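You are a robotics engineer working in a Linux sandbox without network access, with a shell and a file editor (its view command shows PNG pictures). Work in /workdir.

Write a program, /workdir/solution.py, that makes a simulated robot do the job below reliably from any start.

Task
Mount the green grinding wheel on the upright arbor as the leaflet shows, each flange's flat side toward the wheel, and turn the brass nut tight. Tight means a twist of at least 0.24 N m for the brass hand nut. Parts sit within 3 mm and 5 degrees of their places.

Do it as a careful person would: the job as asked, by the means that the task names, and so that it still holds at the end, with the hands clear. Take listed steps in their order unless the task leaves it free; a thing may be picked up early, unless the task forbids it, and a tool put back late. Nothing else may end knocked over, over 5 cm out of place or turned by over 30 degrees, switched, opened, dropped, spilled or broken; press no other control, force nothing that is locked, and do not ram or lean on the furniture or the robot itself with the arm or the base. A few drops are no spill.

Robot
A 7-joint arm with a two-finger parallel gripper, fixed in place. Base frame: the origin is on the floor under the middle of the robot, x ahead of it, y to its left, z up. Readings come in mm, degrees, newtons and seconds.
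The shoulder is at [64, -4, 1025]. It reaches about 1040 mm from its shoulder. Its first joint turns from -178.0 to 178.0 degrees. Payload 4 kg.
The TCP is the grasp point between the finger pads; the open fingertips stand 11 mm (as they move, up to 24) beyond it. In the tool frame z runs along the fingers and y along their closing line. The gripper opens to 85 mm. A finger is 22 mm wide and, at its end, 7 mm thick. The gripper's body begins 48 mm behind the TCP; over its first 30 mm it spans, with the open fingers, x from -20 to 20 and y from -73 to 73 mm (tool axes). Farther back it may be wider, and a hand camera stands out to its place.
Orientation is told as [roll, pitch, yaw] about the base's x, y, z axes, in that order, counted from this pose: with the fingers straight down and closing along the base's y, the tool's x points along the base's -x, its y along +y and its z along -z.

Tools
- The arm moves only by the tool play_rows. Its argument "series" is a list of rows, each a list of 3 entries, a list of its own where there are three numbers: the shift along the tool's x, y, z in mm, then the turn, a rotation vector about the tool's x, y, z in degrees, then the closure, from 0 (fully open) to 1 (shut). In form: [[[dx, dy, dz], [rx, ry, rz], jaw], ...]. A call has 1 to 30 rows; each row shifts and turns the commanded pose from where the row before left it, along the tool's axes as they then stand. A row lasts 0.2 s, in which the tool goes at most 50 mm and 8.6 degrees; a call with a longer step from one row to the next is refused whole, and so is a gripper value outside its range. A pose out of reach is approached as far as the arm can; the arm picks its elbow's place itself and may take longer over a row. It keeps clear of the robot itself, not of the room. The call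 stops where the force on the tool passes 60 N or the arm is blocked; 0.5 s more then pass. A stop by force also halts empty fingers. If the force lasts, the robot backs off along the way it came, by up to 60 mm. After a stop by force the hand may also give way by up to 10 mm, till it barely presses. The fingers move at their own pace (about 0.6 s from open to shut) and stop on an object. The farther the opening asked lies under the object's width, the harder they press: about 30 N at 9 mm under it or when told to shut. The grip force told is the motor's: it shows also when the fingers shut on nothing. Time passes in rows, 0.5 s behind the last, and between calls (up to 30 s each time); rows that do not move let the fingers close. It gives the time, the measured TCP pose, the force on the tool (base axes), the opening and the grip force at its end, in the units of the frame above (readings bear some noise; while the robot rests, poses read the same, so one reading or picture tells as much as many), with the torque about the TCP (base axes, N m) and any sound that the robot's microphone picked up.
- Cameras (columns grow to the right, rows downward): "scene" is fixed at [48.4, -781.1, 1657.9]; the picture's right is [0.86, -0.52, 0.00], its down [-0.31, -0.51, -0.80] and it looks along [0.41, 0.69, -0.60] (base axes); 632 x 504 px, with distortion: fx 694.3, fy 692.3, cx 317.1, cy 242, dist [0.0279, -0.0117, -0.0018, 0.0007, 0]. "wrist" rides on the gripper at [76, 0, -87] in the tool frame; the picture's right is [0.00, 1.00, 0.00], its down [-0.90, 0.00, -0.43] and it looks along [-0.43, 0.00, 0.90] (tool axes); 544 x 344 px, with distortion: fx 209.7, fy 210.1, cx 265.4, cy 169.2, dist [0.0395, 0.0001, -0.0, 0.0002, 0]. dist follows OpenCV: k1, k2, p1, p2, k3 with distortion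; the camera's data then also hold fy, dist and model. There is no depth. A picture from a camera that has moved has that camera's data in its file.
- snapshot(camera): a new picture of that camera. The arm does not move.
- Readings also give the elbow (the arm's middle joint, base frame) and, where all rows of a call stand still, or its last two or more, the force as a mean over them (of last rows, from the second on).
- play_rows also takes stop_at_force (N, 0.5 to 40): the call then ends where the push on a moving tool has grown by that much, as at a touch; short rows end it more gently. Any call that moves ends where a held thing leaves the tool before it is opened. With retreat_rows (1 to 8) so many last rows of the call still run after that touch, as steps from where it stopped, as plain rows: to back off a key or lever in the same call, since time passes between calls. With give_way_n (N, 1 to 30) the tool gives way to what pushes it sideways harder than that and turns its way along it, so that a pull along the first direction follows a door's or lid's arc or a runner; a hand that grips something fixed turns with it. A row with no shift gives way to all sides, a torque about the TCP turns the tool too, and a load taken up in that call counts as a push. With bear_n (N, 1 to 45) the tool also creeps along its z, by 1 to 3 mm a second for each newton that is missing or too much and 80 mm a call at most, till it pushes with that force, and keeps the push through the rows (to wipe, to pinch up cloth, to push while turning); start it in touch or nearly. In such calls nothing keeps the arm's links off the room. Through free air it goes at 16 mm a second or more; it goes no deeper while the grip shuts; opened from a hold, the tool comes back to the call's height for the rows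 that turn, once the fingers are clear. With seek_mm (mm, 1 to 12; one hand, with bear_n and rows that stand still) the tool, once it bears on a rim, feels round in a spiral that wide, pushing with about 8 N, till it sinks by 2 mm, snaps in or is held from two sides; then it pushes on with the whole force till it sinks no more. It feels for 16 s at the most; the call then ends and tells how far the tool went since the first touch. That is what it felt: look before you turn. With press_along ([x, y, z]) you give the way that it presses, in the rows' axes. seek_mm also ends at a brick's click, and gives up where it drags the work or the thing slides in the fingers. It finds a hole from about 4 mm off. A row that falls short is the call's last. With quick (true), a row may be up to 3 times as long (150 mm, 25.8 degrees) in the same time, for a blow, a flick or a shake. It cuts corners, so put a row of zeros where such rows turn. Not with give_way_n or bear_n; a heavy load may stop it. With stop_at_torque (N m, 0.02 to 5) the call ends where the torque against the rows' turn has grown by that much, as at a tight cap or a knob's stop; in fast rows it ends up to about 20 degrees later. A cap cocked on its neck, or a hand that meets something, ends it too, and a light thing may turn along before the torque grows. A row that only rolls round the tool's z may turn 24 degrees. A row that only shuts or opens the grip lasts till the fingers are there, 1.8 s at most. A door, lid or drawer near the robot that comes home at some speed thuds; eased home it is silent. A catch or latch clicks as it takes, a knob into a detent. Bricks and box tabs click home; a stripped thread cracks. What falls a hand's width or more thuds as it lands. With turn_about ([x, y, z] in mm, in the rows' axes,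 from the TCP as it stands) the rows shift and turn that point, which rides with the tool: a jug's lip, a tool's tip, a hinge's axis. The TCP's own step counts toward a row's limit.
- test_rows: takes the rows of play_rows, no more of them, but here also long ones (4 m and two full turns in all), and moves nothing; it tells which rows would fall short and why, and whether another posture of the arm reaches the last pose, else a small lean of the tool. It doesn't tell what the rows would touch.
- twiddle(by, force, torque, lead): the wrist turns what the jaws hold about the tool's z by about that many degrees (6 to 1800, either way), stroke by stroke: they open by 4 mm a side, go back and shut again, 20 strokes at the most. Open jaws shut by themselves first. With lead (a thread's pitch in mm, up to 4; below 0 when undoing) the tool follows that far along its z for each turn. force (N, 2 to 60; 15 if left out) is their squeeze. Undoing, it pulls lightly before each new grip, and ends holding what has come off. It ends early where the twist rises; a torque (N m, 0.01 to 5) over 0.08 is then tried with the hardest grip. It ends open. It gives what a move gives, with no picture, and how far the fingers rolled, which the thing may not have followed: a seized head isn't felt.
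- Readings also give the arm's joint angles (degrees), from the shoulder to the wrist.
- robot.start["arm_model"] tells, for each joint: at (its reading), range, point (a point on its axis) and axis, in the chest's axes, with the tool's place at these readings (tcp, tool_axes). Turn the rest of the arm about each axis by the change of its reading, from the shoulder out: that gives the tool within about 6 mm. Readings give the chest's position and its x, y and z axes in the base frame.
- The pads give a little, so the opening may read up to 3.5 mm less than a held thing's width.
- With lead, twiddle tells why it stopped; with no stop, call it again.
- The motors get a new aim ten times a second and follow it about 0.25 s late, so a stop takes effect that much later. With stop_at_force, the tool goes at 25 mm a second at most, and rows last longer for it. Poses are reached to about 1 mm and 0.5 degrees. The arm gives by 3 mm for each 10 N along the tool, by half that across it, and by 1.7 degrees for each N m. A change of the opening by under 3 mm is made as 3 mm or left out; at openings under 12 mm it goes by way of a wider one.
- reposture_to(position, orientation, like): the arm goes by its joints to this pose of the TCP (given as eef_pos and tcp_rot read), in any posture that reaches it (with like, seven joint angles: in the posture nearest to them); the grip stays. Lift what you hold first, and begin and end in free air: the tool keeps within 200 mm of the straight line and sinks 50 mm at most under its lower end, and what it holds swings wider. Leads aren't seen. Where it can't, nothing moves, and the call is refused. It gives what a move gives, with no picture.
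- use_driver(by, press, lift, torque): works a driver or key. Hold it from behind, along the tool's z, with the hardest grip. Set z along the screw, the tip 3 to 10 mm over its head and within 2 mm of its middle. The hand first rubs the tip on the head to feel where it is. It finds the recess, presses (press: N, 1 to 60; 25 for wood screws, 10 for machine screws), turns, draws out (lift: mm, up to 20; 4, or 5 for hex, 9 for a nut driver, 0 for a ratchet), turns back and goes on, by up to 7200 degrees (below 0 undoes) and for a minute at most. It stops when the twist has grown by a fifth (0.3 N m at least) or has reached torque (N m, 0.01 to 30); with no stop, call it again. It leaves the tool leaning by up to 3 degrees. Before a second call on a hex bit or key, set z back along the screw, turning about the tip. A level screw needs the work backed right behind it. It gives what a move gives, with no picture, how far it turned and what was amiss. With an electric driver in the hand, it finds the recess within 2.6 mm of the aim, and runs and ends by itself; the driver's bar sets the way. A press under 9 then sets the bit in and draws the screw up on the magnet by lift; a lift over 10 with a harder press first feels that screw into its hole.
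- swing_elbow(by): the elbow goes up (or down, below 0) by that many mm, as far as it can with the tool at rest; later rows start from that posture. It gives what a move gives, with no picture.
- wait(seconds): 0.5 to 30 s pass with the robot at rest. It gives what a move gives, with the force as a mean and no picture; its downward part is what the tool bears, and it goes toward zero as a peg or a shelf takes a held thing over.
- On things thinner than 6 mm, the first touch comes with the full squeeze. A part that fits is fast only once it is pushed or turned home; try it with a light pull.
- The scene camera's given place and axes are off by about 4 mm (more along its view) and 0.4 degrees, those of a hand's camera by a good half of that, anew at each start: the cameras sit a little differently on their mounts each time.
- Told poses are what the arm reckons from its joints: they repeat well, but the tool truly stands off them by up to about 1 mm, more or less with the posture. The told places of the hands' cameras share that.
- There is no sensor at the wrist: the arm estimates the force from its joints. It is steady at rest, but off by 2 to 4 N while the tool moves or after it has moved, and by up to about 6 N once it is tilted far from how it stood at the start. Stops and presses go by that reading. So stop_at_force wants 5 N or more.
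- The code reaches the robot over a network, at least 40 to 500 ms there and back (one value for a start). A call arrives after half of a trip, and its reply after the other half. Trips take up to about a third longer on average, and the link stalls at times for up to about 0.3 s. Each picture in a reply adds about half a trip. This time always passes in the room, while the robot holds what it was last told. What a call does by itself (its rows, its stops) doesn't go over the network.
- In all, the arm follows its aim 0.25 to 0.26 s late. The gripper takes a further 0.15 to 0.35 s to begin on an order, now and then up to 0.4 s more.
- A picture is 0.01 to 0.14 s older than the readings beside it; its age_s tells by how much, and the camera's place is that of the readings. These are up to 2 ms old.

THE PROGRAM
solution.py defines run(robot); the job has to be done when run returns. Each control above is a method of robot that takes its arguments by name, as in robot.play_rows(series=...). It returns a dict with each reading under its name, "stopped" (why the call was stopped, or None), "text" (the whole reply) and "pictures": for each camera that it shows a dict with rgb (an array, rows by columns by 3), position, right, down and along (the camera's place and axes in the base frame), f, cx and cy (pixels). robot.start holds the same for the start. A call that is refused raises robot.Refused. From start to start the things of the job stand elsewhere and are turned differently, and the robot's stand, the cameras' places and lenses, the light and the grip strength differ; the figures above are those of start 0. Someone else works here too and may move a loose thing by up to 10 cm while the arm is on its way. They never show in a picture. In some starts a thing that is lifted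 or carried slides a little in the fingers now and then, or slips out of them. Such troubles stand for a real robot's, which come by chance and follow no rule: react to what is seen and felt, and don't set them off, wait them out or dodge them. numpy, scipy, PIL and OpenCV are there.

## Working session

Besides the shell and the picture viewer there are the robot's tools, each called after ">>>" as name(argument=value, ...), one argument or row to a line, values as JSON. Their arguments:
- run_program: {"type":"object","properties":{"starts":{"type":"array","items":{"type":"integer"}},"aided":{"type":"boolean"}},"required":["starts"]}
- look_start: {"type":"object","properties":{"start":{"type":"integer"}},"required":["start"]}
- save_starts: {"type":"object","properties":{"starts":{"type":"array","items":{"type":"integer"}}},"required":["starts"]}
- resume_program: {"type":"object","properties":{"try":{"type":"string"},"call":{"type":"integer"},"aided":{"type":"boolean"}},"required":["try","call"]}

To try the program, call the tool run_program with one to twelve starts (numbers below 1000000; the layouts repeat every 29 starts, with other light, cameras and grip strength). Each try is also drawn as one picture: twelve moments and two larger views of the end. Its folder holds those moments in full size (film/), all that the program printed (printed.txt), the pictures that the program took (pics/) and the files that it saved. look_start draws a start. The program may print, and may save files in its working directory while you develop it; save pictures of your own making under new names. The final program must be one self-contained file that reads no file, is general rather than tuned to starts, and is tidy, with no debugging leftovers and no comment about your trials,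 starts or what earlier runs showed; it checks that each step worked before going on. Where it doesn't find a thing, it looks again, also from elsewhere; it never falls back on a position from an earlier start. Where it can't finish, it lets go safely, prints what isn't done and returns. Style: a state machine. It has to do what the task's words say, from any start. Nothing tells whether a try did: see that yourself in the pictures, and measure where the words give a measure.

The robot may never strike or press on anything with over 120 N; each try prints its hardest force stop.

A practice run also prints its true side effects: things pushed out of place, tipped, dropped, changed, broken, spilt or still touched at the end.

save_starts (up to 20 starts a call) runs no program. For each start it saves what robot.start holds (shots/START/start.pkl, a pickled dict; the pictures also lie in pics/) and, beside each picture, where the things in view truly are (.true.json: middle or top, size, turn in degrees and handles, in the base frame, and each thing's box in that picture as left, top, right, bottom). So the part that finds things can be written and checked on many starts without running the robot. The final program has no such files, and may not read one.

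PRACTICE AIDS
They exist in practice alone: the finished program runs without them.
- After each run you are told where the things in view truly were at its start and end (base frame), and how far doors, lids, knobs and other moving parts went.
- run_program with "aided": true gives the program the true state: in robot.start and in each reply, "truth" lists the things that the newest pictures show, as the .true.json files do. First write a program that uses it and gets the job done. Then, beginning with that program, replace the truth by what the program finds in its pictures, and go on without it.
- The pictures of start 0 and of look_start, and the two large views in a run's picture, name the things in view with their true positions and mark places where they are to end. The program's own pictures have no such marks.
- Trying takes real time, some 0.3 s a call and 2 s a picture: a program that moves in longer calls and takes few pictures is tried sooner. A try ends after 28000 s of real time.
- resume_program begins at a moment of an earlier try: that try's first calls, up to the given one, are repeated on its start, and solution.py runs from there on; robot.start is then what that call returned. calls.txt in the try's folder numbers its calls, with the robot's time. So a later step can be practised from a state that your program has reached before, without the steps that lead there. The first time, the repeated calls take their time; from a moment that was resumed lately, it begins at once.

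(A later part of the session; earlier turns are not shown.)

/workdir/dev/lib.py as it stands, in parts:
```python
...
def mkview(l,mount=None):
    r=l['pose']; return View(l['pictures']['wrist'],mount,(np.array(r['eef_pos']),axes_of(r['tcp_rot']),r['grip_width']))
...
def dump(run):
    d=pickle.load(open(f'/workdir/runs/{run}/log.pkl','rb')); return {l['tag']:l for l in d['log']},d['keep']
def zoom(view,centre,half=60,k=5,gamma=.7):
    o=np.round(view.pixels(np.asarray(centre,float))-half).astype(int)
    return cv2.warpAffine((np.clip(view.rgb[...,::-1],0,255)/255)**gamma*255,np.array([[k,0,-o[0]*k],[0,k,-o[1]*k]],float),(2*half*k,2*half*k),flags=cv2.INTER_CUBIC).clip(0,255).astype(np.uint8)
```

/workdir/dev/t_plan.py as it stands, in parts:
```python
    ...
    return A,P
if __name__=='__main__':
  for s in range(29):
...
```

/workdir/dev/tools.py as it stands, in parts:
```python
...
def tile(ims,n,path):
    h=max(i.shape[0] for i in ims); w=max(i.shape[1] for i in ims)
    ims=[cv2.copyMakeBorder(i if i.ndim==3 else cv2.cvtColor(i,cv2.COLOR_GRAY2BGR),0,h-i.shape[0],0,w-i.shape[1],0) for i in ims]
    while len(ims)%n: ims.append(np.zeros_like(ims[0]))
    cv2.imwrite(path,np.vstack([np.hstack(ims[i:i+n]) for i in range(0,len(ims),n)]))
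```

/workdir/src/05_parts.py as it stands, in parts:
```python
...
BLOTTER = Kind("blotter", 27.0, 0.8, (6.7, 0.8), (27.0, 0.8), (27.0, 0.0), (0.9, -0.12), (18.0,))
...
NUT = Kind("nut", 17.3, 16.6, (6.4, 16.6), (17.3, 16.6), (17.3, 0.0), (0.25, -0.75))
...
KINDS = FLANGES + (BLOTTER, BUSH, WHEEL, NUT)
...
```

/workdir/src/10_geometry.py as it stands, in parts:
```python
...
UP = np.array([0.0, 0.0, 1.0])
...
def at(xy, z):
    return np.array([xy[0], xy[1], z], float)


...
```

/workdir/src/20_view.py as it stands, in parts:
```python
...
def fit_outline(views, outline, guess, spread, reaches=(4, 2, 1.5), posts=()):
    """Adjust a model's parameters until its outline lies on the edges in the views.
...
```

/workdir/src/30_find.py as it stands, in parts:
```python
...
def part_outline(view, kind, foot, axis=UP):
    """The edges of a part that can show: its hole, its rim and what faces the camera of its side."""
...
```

View /workdir/runs/012_start1/film.png

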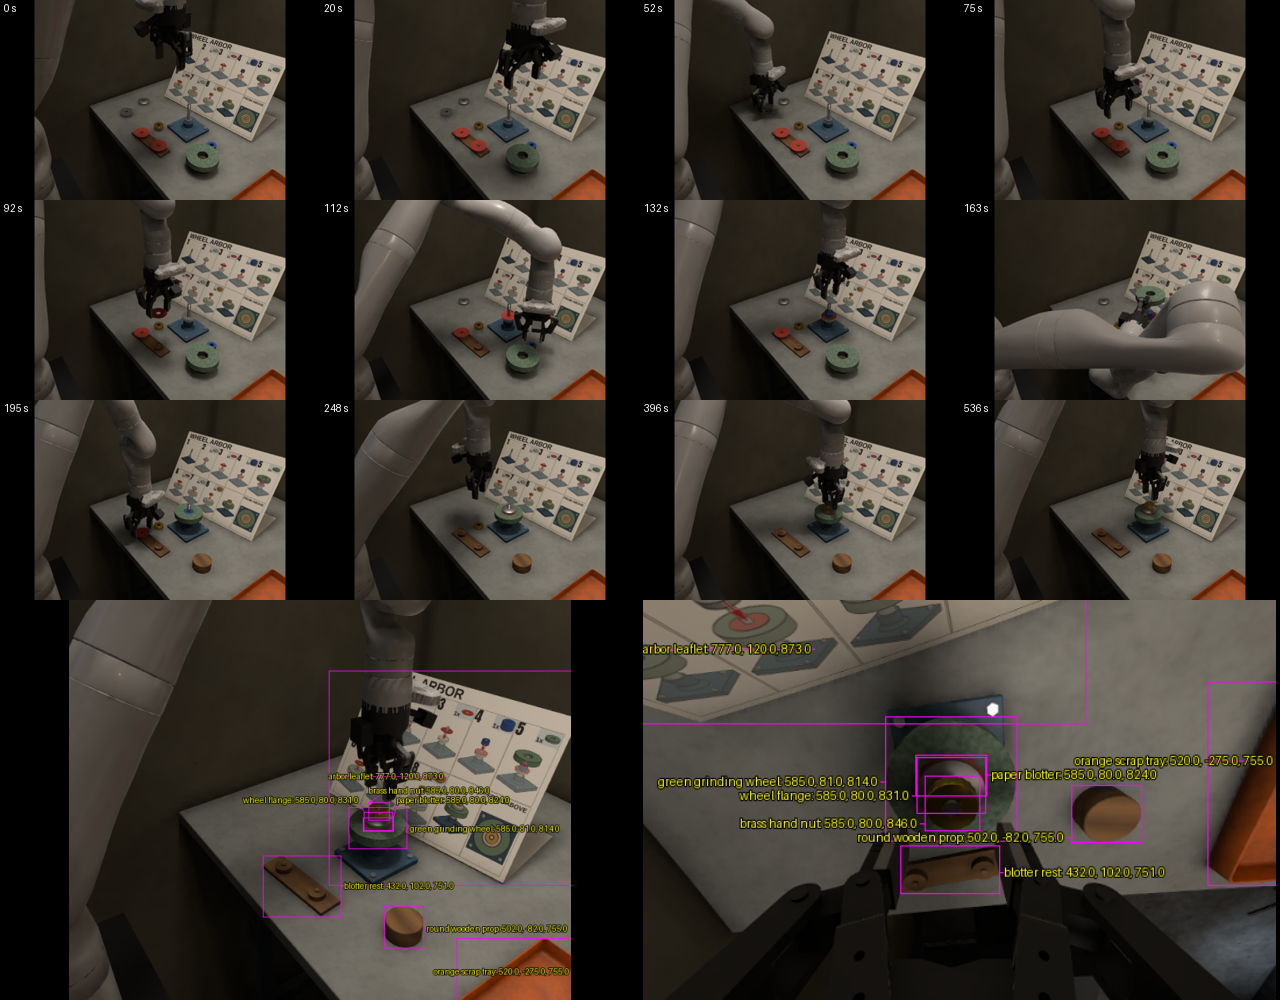

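```bash
cd /workdir/dev; python3 - <<'E'
from lib import *
for s in (1,2,3):
    L,K=dump(f'012_start{s}')
    for t in sorted(L)[-7:]:
        l=L[t]; n=[x for x in l['truth'] if 'hand nut' in x['name']]
        print(s,t,l['pose']['eef_pos'][2],l['pose'].get('fingers rolled'),l['pose']['stopped'] and l['pose']['stopped'][:40],[(x['centre'][2],x['foot_top_z'],x['yaw'],x['tilt']) for x in n])
print([x for x in L[sorted(L)[-1]]['truth'] if x['centre'][2]>790 and 'leaf' not in x['name']])
E
cd ..; for s in 2 3; do grep -E '^# (calib|held0|arbor|foot|wheel|beside|round|plan|STATE surv)|seek|stopped.: .[^s]' runs/012_start$s/trace.txt | sed -e 's/, / /g; s/ J\[[^]]*\]//' | cut -c3-150 | tr '\n' '|'; echo; echo; done; cat runs/012_start1/printed.txt | head; grep -A0 '# time_s' runs/012_start1/trace.txt | cut -c1-400 | tail -2
```

```text
1 170 899.6 None None [(880.0, [872.0, 889.0], -56.0, 0)]
1 176 874.4 None stopped in row 3: the force on the tool  [(857.0, [848.0, 865.0], -46.0, 0)]
1 178 870.7 820.0 None [(853.0, [844.0, 861.0], -145.0, 0)]
1 180 867.7 720.0 None [(849.0, [841.0, 858.0], -145.0, 0)]
1 182 864.7 720.0 None [(846.0, [838.0, 855.0], -65.0, 0)]
1 184 865.7 525.0 the twist at the wrist rose to the torqu [(846.0, [838.0, 855.0], -70.0, 0)]
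1 187 908.2 None None [(846.0, [838.0, 855.0], -70.0, 0)]
2 182 898.2 None None [(880.0, [871.0, 888.0], 70.0, 1)]
2 188 875.1 None stopped in row 3: the force on the tool  [(857.0, [848.0, 865.0], 71.0, 0)]
2 190 872.2 820.0 None [(853.0, [844.0, 861.0], -25.0, 0)]
2 192 869.2 720.0 None [(849.0, [841.0, 858.0], -25.0, 0)]
2 194 866.3 629.0 the twist at the wrist rose to the torqu [(846.0, [838.0, 855.0], 52.0, 0)]
2 196 869.0 850.0 None [(846.0, [838.0, 855.0], 48.0, 0)]
2 199 906.5 None None [(846.0, [838.0, 855.0], 48.0, 0)]
3 170 899.5 None None [(882.0, [873.0, 891.0], -172.0, 1)]
3 176 881.9 None stopped in row 2: the force on the tool  [(865.0, [855.0, 875.0], -171.0, 6)]
3 178 879.2 790.0 None [(853.0, [845.0, 862.0], 125.0, 0)]
3 180 876.2 720.0 None [(850.0, [841.0, 858.0], 125.0, 0)]
3 182 874.4 720.0 None [(846.0, [838.0, 855.0], 125.0, 0)]
3 184 874.5 2.0 the twist at the wrist rose to the torqu [(846.0, [838.0, 855.0], 114.0, 0)]
3 187 907.4 None None [(846.0, [838.0, 855.0], 114.0, 0)]
[{'name': 'wheel flange', 'centre': [635.0, 179.0, 796.0], 'size': [50.0, 50.0, 13.0], 'yaw': -113.0, 'tilt': 180, 'foot_top_z': [790.0, 803.0]}, {'name': 'paper blotter', 'centre': [635.0, 180.0, 824.0], 'size': [54.0, 54.0, 1.0], 'yaw': -91.0, 'tilt': 0, 'foot_top_z': [824.0, 825.0]}, {'name': 'reducing bush', 'centre': [635.0, 179.0, 813.0], 'size': [31.0, 31.0, 19.0], 'yaw': 83.0, 'tilt': 0, 'foot_top_z': [804.0, 823.0]}, {'name': 'green grinding wheel', 'centre': [635.0, 179.0, 814.0], 'size': [100.0, 100.0, 20.0], 'yaw': -72.0, 'tilt': 0, 'foot_top_z': [804.0, 824.0]}, {'name': 'paper blotter', 'centre': [636.0, 180.0, 803.0], 'size': [54.0, 54.0, 1.0], 'yaw': -78.0, 'tilt': 0, 'foot_top_z': [803.0, 804.0]}, {'name': 'wheel flange', 'centre': [635.0, 180.0, 831.0], 'size':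 [50.0, 50.0, 13.0], 'yaw': 14.0, 'tilt': 0, 'foot_top_z': [825.0, 838.0]}, {'name': 'brass hand nut', 'centre': [635.0, 180.0, 846.0], 'size': [35.0, 35.0, 17.0], 'yaw': 114.0, 'tilt': 0, 'foot_top_z': [838.0, 855.0]}]
calib [-0.80 3.30 0.48 -0.05 0.18 -0.26 583.37 80.49 739.92 0.09] 0.81|calib [-0.80 3.30 0.48 -0.04 0.33 -0.45 582.92 80.49 739.95 0.33] 0.82|calib [-1.23 3.31 0.65 -0.04 0.33 -0.44 583.33 80.57 739.83 0.32] 0.78|calib [-1.23 3.31 0.65 -0.03 0.33 -0.45 583.34 80.56 739.79 0.33] 0.82|held0 ([-0.13 1.16 -0.12 0.29 -0.00] 0.72)|arbor [0.15 0.12 -0.03] 0.86|foot [-0.25 0.20 68.27]|foot [0.15 0.10 -1.03]|held0 ([-0.83 1.20 0.54 -0.47 0.00] 0.90)|arbor [-0.18 -0.16 0.11] 0.95|foot [0.27 0.69 56.70]|foot [-0.26 -0.41 2.60]|held0 ([-2.57 0.55 -0.23 -1.46 0.00] 0.77)|arbor [0.42 -0.04 0.05] 0.93|foot [-0.12 0.02 55.18]|foot [0.18 0.32 -0.42]|plan 1.20 -60 -40 -1|wheel <wheel [546.39 -141.88 768.52] q0.76> [0.47 -2.01 -0.21]|beside [0.36 0.04 0.72]|round [-0.15 0.40 0.41]|held0 ([-0.77 -0.09 0.66 -0.00 0.52] 0.76)|arbor [0.33 -1.61 0.21] 0.76 bush [2.74 -1.75 -0.28] 0.59 [-0.77 9.91 57.98]|held0 ([0.27 -0.69 0.18 -0.00 0.22] 0.81)|arbor [-1.47 -1.03 1.42] 0.62 bush [5.76 -2.54 -0.16] 0.55 [-0.51 9.22 58.16]|foot [-0.08 0.15 20.78]|foot [0.07 0.35 19.89]|3 play_rows 3 {'bear_n': 8 'seek_mm': 4 'press_along': [0 1 0]} t191.9 p[540.9 116.1 812.8] r[-90.7 0.1 49.9] F[-2.8 1.5 0.5] w19.9 g22.7 {'stopped'|held0 ([-0.49 1.56 0.62 -0.47 -0.00] 0.89)|arbor [-0.37 -0.46 0.07] 0.97|foot [0.04 -0.50 34.77]|foot [0.11 -0.50 3.07]|held0 ([0.27 1.01 -0.30 0.31 0.00] 0.78)|arbor [0.11 -0.04 0.14] 0.98|foot [0.15 0.02 34.68]|foot [0.39 0.02 -0.62]|held0 ([-1.31 0.84 -0.22 -1.51 0.00] 0.63)|arbor [0.13 -0.21 0.09] 0.97|foot [0.44 0.46 21.43]|foot [0.45 -0.04 10.53]|3 twiddle 0 {'by':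 1440 'force': 15 'torque': 0.4 'lead': 1.75} t501.9 p[584.8 78.6 866.3] r[-0.1 -0.3 116.4] F[0.1 0.9 -0.4] w51.1 g0.1 {'stopped':|

calib [0.48 -0.26 -3.02 -0.15 0.06 -0.33 634.61 180.55 741.17 -0.04] 0.82|calib [0.48 -0.26 -3.02 -0.25 0.07 -0.40 634.66 180.96 741.30 -0.03] 0.81|calib [0.48 -0.70 -3.07 -0.25 0.07 -0.40 634.61 180.55 741.26 -0.00] 0.82|calib [0.48 -0.70 -3.07 -0.26 0.07 -0.41 634.66 180.54 741.15 -0.03] 0.81|held0 ([-0.20 -0.01 -0.01 -0.15 0.00] 0.79)|arbor [0.12 0.22 0.31] 0.86|foot [0.28 -0.02 68.63]|foot [0.18 -0.22 -0.07]|held0 ([0.19 -0.03 0.39 -0.47 0.00] 0.88)|arbor [0.15 0.01 0.41] 0.94|foot [0.19 0.13 55.53]|foot [0.69 0.33 3.83]|held0 ([-0.04 -0.03 0.54 3.34 -0.00] 0.66)|arbor [0.08 -0.26 0.37] 0.95|foot [0.25 -0.52 54.12]|foot [0.15 -0.12 0.02]|plan 1.10 -55 -35 -1|wheel <wheel [632.80 -13.77 769.18] q0.72> [0.89 -0.63 -1.64]|beside [-0.08 0.28 0.81]|round [-0.18 0.50 0.82]|held0 ([0.17 0.04 1.34 -0.00 0.36] 0.75)|arbor [0.37 -0.50 -0.70] 0.79 bush [0.21 0.24 -0.63] 0.63 [0.17 10.04 58.67]|held0 ([0.34 0.33 -0.95 0.00 0.08] 0.77)|arbor [0.00 -0.12 -0.60] 0.81 bush [-2.92 1.10 0.10] 0.65 [0.51 10.37 57.72]|foot [-0.18 0.30 20.67]|foot [0.29 0.27 -0.82]|held0 ([0.02 0.41 0.38 -0.30 -0.00] 0.90)|arbor [-0.25 0.42 0.38] 0.96|foot [-0.05 -0.24 34.82]|foot [0.15 0.06 3.82]|held0 ([-0.58 0.25 -0.12 -0.13 0.00] 0.80)|arbor [-0.17 0.09 0.32] 0.95|foot [0.44 -0.77 35.01]|foot [0.24 0.03 0.11]|held0 ([-1.66 -0.11 0.87 -0.72 -0.00] 0.59)|arbor [-0.03 0.07 0.32] 0.97|foot [-0.05 -0.58 21.34]|foot [0.55 0.02 16.04]|3 twiddle 0 {'by': 1440 'force': 15 'torque': 0.4 'lead': 1.75} t455.4 p[634.5 180.1 874.5] r[0.6 0.5 -172.9] F[-1.0 1.2 -1.4] w51.2 g0.0 {'stopped'|

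--
# time_s: 533.0 eef_pos: [585.4, 79.3, 865.7] tcp_rot: [0.3, -0.8, 172.9] force: [0.3, 0.3, -2.2] mean force: [0.22, 0.28, -2.19] ft_torque: [-0.16, 0.25, 0.03] grip_width: 51.8 grip_force: 0.0 joint angles: [9.5, 40.2, 1.6, 82.7, -1.1, 58.0, -14.7] elbow: [329.1, 38.9, 1346.1] chest position: [0.0, 0
```

```bash
cd /workdir/dev; cat > t_dims.py <<'E'
from lib import *
import dataclasses
KN={k.name:k for k in KINDS}
def inst(runs):
    for run in runs:
        L,K=dump(run); m,A,h=K['cal']; tags=sorted(L)
        for name,foot,n in K['picks']:
            tt=[t for t in tags if t<=n][-3:]
            yield run,KN[name],foot,[mkview(L[t],m) for t in tt],A
if __name__=='__main__':
  R={}; ims=[]
  for run,kind,foot,V,A in inst(sys.argv[1:]):
    z=A[2]+kind.seats[0]
    def ol(p,v):
        k=dataclasses.replace(kind,hole=tuple(p[2:4]),rim=tuple(p[4:6]),heel=tuple(p[6:8]))
        c=part_outline(v,k,at(p[:2],z)); return c[:2] if kind is BLOTTER else c
    p,sh=fit_outline(V,ol,[*foot[:2],*kind.hole,*kind.rim,*kind.heel],[2,2]+[1,2]*3,(3,2,1.5,1.5))
    R.setdefault(kind.name,[]).append([*p[2:],sh])
    if kind in (NUT,):
        ims.append(zoom(V[-1],foot+UP*10,50,4,.6))
  for k,v in R.items(): print(k); print(np.array(v)); print('med',np.median(v,0))
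  for run in sys.argv[1:]:
    L,K=dump(run)
    for name,foot,n in K['hovers']:
        if name=='nut': ims.append(zoom(mkview(L[n],K['cal'][0]),foot+UP*10,50,4,.6))
  tile(ims,3,'/workdir/pics/nut.png')
E
python3 t_dims.py 012_start1 012_start2 012_start3
```

```text
lower flange
[[ 6.35 12.07 24.77 13.38 24.68  4.93  0.84]
 [ 6.24 12.21 24.7  13.46 24.59  5.04  0.78]
 [ 6.45 11.06 25.12 12.33 25.    3.54  0.85]]
med [ 6.35 12.07 24.77 13.38 24.68  4.93  0.84]
blotter
[[ 6.82  0.67 26.91  0.44 27.    0.    0.9 ]
 [ 6.84  0.45 27.05  0.12 27.    0.    0.89]
 [ 6.75  1.65 26.78  1.12 27.    0.    0.91]
 [ 6.73  2.13 26.68  1.62 27.    0.    0.93]
 [ 6.84  1.18 26.94  1.06 27.    0.    0.93]
 [ 6.97  0.91 27.09  0.53 27.    0.    0.9 ]]
med [ 6.83  1.05 26.93  0.8  27.    0.    0.91]
bush
[[ 6.33 17.65 15.38 17.18 15.33  0.69  0.79]
 [ 6.67 18.45 14.69 17.88 15.36 -0.4   0.73]
 [ 6.35 18.03 15.62 18.03 15.31  0.7   0.91]]
med [ 6.35 18.03 15.38 17.88 15.33  0.69  0.79]
upper flange
[[ 6.5  10.89 25.04  7.77 23.72 -4.5   0.77]
 [ 6.28 12.35 24.7   9.18 23.42 -3.1   0.76]
 [ 6.46 11.36 25.07  8.1  24.07 -3.15  0.77]]
med [ 6.46 11.36 25.04  8.1  23.72 -3.15  0.77]
nut
[[ 6.44 17.28 16.71 17.39 17.52  5.33  0.84]
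 [ 6.34 16.2  16.95 16.14 17.57  4.24  0.8 ]
 [ 6.25 16.57 16.81 17.45 17.24  3.97  0.83]]
med [ 6.34 16.57 16.81 17.39 17.52  4.24  0.83]
```

View /workdir/pics/nut.png

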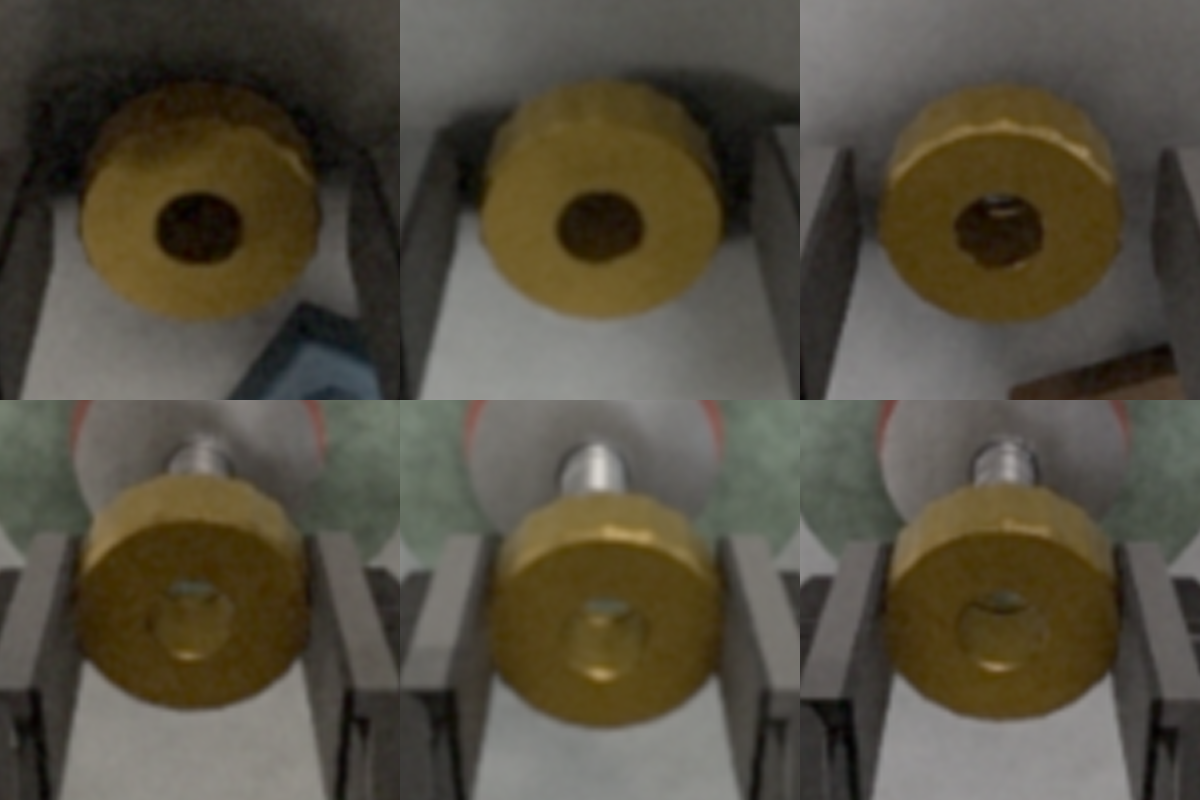

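```bash
cd /workdir; sed -n 189,195p runs/012_start2/calls.txt | cut -c1-100; cat > solution.py <<'E'
def run(robot):
    def show(tag,r):
        y=[(t['yaw'],t['centre'][2]) for t in robot.snapshot(camera='wrist')['truth'] if 'hand nut' in t['name']]
        print(tag,r['tcp_rot'][2],r['ft_torque'][2],r['force'],r['grip_width'],r['grip_force'],(r['stopped'] or '')[:40],y)
    Z=[0,0,0]
    show('0',robot.start)
    show('shut',robot.play_rows(series=[[Z,Z,1]]*2))
    for k in range(10):
        show('t',robot.play_rows(series=[[Z,[0,0,.75],1]]*2))
    show('open',robot.play_rows(series=[[Z,Z,.4]]*2))
E
```

```text
189 366.1 s twiddle
190 366.1 s snapshot
191 426.3 s twiddle
192 426.4 s snapshot
193 501.9 s twiddle
194 502.0 s snapshot
195 574.6 s twiddle
```

>>> resume_program(
  try="012_start2",
  call=193,
  aided=true,
)

```text
start 2: the program ran to its end; ended at 518 s after 25 calls; force stops 0; side effects: none; picture: runs/013_start2/film.png
truly, at the start (base frame, mm): wheel flange middle [473.0, 294.0, 746.0], turned -92.0 degrees; paper blotter middle [447.0, 97.0, 758.0], turned -112.0 degrees; reducing bush middle [610.0, 181.0, 749.0], turned -165.0 degrees; green grinding wheel middle [546.0, -141.0, 780.0], turned -87.0 degrees; paper blotter middle [414.0, 13.0, 758.0], turned -112.0 degrees; wheel flange middle [485.0, 225.0, 747.0], turned -90.0 degrees; brass hand nut middle [666.0, 269.0, 748.0], turned -36.0 degrees; blotter rest middle [430.0, 55.0, 751.0], turned -112.0 degrees; round wooden prop middle [546.0, -141.0, 755.0], turned -87.0 degrees; arbor leaflet middle [824.0, 25.0, 873.0], turned -96.0 degrees; orange scrap tray middle [520.0, -275.0, 755.0], turned 0.0 degrees
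truly, at the end (base frame, mm): green grinding wheel middle [585.0, 79.0, 814.0], turned -67.0 degrees; paper blotter middle [585.0, 79.0, 824.0], turned -106.0 degrees; wheel flange middle [585.0, 80.0, 831.0], turned -109.0 degrees; brass hand nut middle [585.0, 80.0, 846.0], turned 51.0 degrees; blotter rest middle [430.0, 55.0, 751.0], turned -112.0 degrees; arbor leaflet middle [824.0, 25.0, 873.0], turned -96.0 degrees; round wooden prop middle [546.0, -141.0, 755.0], turned -87.0 degrees; orange scrap tray middle [520.0, -275.0, 755.0], turned 0.0 degrees
0 116.4 0.21 [0.1, 0.9, -0.4] 51.1 0.1 the twist at the wrist rose to the torqu [(52.0, 846.0)]
shut 116.5 0.2 [-0.4, 0.9, 0.1] 34.3 22.5  [(52.0, 846.0)]
t 114.9 0.32 [-1.4, 1.2, 0.2] 34.6 22.4  [(52.0, 846.0)]
t 113.8 0.34 [-0.2, 1.2, -0.1] 34.6 22.8  [(52.0, 846.0)]
t 112.0 0.14 [-0.6, 1.1, 0.8] 34.6 22.8  [(51.0, 846.0)]
t 110.7 0.3 [-1.4, 1.4, 0.4] 34.6 22.9  [(51.0, 846.0)]
t 109.0 0.36 [-0.8, 2.5, -0.5] 34.6 22.7  [(51.0, 846.0)]
t 107.6 0.19 [-0.3, 2.2, -0.9] 34.3 22.7  [(51.0, 846.0)]
t 106.0 0.13 [-0.2, 1.3, 0.4] 34.3 23.1  [(51.0, 846.0)]
t 104.3 0.08 [-0.2, 1.9, -0.1] 34.3 22.8  [(51.0, 846.0)]
t 102.9 0.08 [0.5, 2.4, 0.7] 34.3 22.6  [(51.0, 846.0)]
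t 101.3 0.01 [-0.9, 1.9, -0.5] 33.9 22.9  [(51.0, 846.0)]
open 101.2 -0.03 [-0.9, 2.0, -0.5] 50.8 0.0  [(51.0, 846.0)]
```

```bash
cd /workdir; cat > solution.py <<'E'
def run(robot):
    def show(tag,r):
        y=[t['yaw'] for t in robot.snapshot(camera='wrist')['truth'] if 'hand nut' in t['name']]
        print(tag,r['tcp_rot'][2],r['ft_torque'][2],r['grip_width'],r['grip_force'],(r['stopped'] or '')[:36],y,r.get('sound',''))
        return r
    Z=[0,0,0]
    for th in (.06,.1,.15,.2):
        robot.play_rows(series=[[Z,[0,0,-15],.4]]*2)
        show(f'free {th}',robot.play_rows(series=[[Z,[0,0,3],.4]]*10,stop_at_torque=th))
    for th,sp in ((.25,3),(.35,3),(.45,3),(.55,3),(.7,3),(1,3),(1,8),(.5,8),(.4,8)):
        robot.play_rows(series=[[Z,Z,.4]]*2)
        r=robot.play_rows(series=[[Z,[0,0,-8],.4]]*2)
        r=robot.play_rows(series=[[Z,Z,1]]*2); print(r['tcp_rot'][2],r['ft_torque'][2],end=' ')
        show(f'grip {th} {sp}',robot.play_rows(series=[[Z,[0,0,sp],1]]*int(48/sp),stop_at_torque=th))
    robot.play_rows(series=[[Z,Z,.4]]*2)
    for th in (.4,.6):
        r=show(f'tw {th}',robot.twiddle(by=90,force=60,torque=th)); print(r.get('fingers rolled'),r.get('strokes'))
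E
```

```text
(no output)
```

>>> resume_program(
  try="012_start2",
  call=193,
  aided=true,
)

```text
start 2: the program ran to its end; ended at 636 s after 62 calls; force stops 0; side effects: none; picture: runs/014_start2/film.png
truly, at the start (base frame, mm): wheel flange middle [473.0, 294.0, 746.0], turned -92.0 degrees; paper blotter middle [447.0, 97.0, 758.0], turned -112.0 degrees; reducing bush middle [610.0, 181.0, 749.0], turned -165.0 degrees; green grinding wheel middle [546.0, -141.0, 780.0], turned -87.0 degrees; paper blotter middle [414.0, 13.0, 758.0], turned -112.0 degrees; wheel flange middle [485.0, 225.0, 747.0], turned -90.0 degrees; brass hand nut middle [666.0, 269.0, 748.0], turned -36.0 degrees; blotter rest middle [430.0, 55.0, 751.0], turned -112.0 degrees; round wooden prop middle [546.0, -141.0, 755.0], turned -87.0 degrees; arbor leaflet middle [824.0, 25.0, 873.0], turned -96.0 degrees; orange scrap tray middle [520.0, -275.0, 755.0], turned 0.0 degrees
truly, at the end (base frame, mm): green grinding wheel middle [585.0, 79.0, 814.0], turned -69.0 degrees; paper blotter middle [585.0, 79.0, 824.0], turned -107.0 degrees; wheel flange middle [585.0, 80.0, 831.0], turned -111.0 degrees; brass hand nut middle [585.0, 80.0, 846.0], turned 48.0 degrees; blotter rest middle [430.0, 55.0, 751.0], turned -112.0 degrees; arbor leaflet middle [824.0, 25.0, 873.0], turned -96.0 degrees; round wooden prop middle [546.0, -141.0, 755.0], turned -87.0 degrees; orange scrap tray middle [520.0, -275.0, 755.0], turned 0.0 degrees
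free 0.06 131.9 0.01 51.1 0.1 stopped in row 7: the torque grew by [52.0] 
free 0.1 132.3 -0.03 51.1 0.0  [52.0] 
free 0.15 131.9 -0.06 51.1 0.0  [52.0] 
free 0.2 132.1 -0.08 51.1 0.0  [52.0] 
148.1 -0.01 grip 0.25 3 122.8 0.17 33.9 22.9 stopped in row 10: the torque grew b [52.0] 
138.5 0.12 grip 0.35 3 91.3 0.17 33.9 22.1  [51.0] 
106.8 -0.08 grip 0.45 3 92.6 0.15 33.9 21.8 stopped in row 6: the torque grew by [51.0] 
108.6 0.08 grip 0.55 3 61.3 0.17 33.9 21.5  [50.0] 
76.6 0.17 grip 0.7 3 29.3 0.22 33.9 22.4  [49.0] 
44.5 0.19 grip 1 3 -2.7 0.38 34.3 22.9  [49.0] 
12.3 -0.1 grip 1 8 -35.2 0.21 34.3 22.5  [48.0] 
-19.5 0.25 grip 0.5 8 -38.3 0.17 34.6 22.6  [48.0] 
-22.4 0.14 grip 0.4 8 -38.5 0.3 34.6 23.2  [48.0] 
tw 0.4 -8.9 0.19 52.1 0.1  [48.0] 
90.0 2
tw 0.6 21.3 0.08 52.1 0.1  [48.0] 
90.0 2
```

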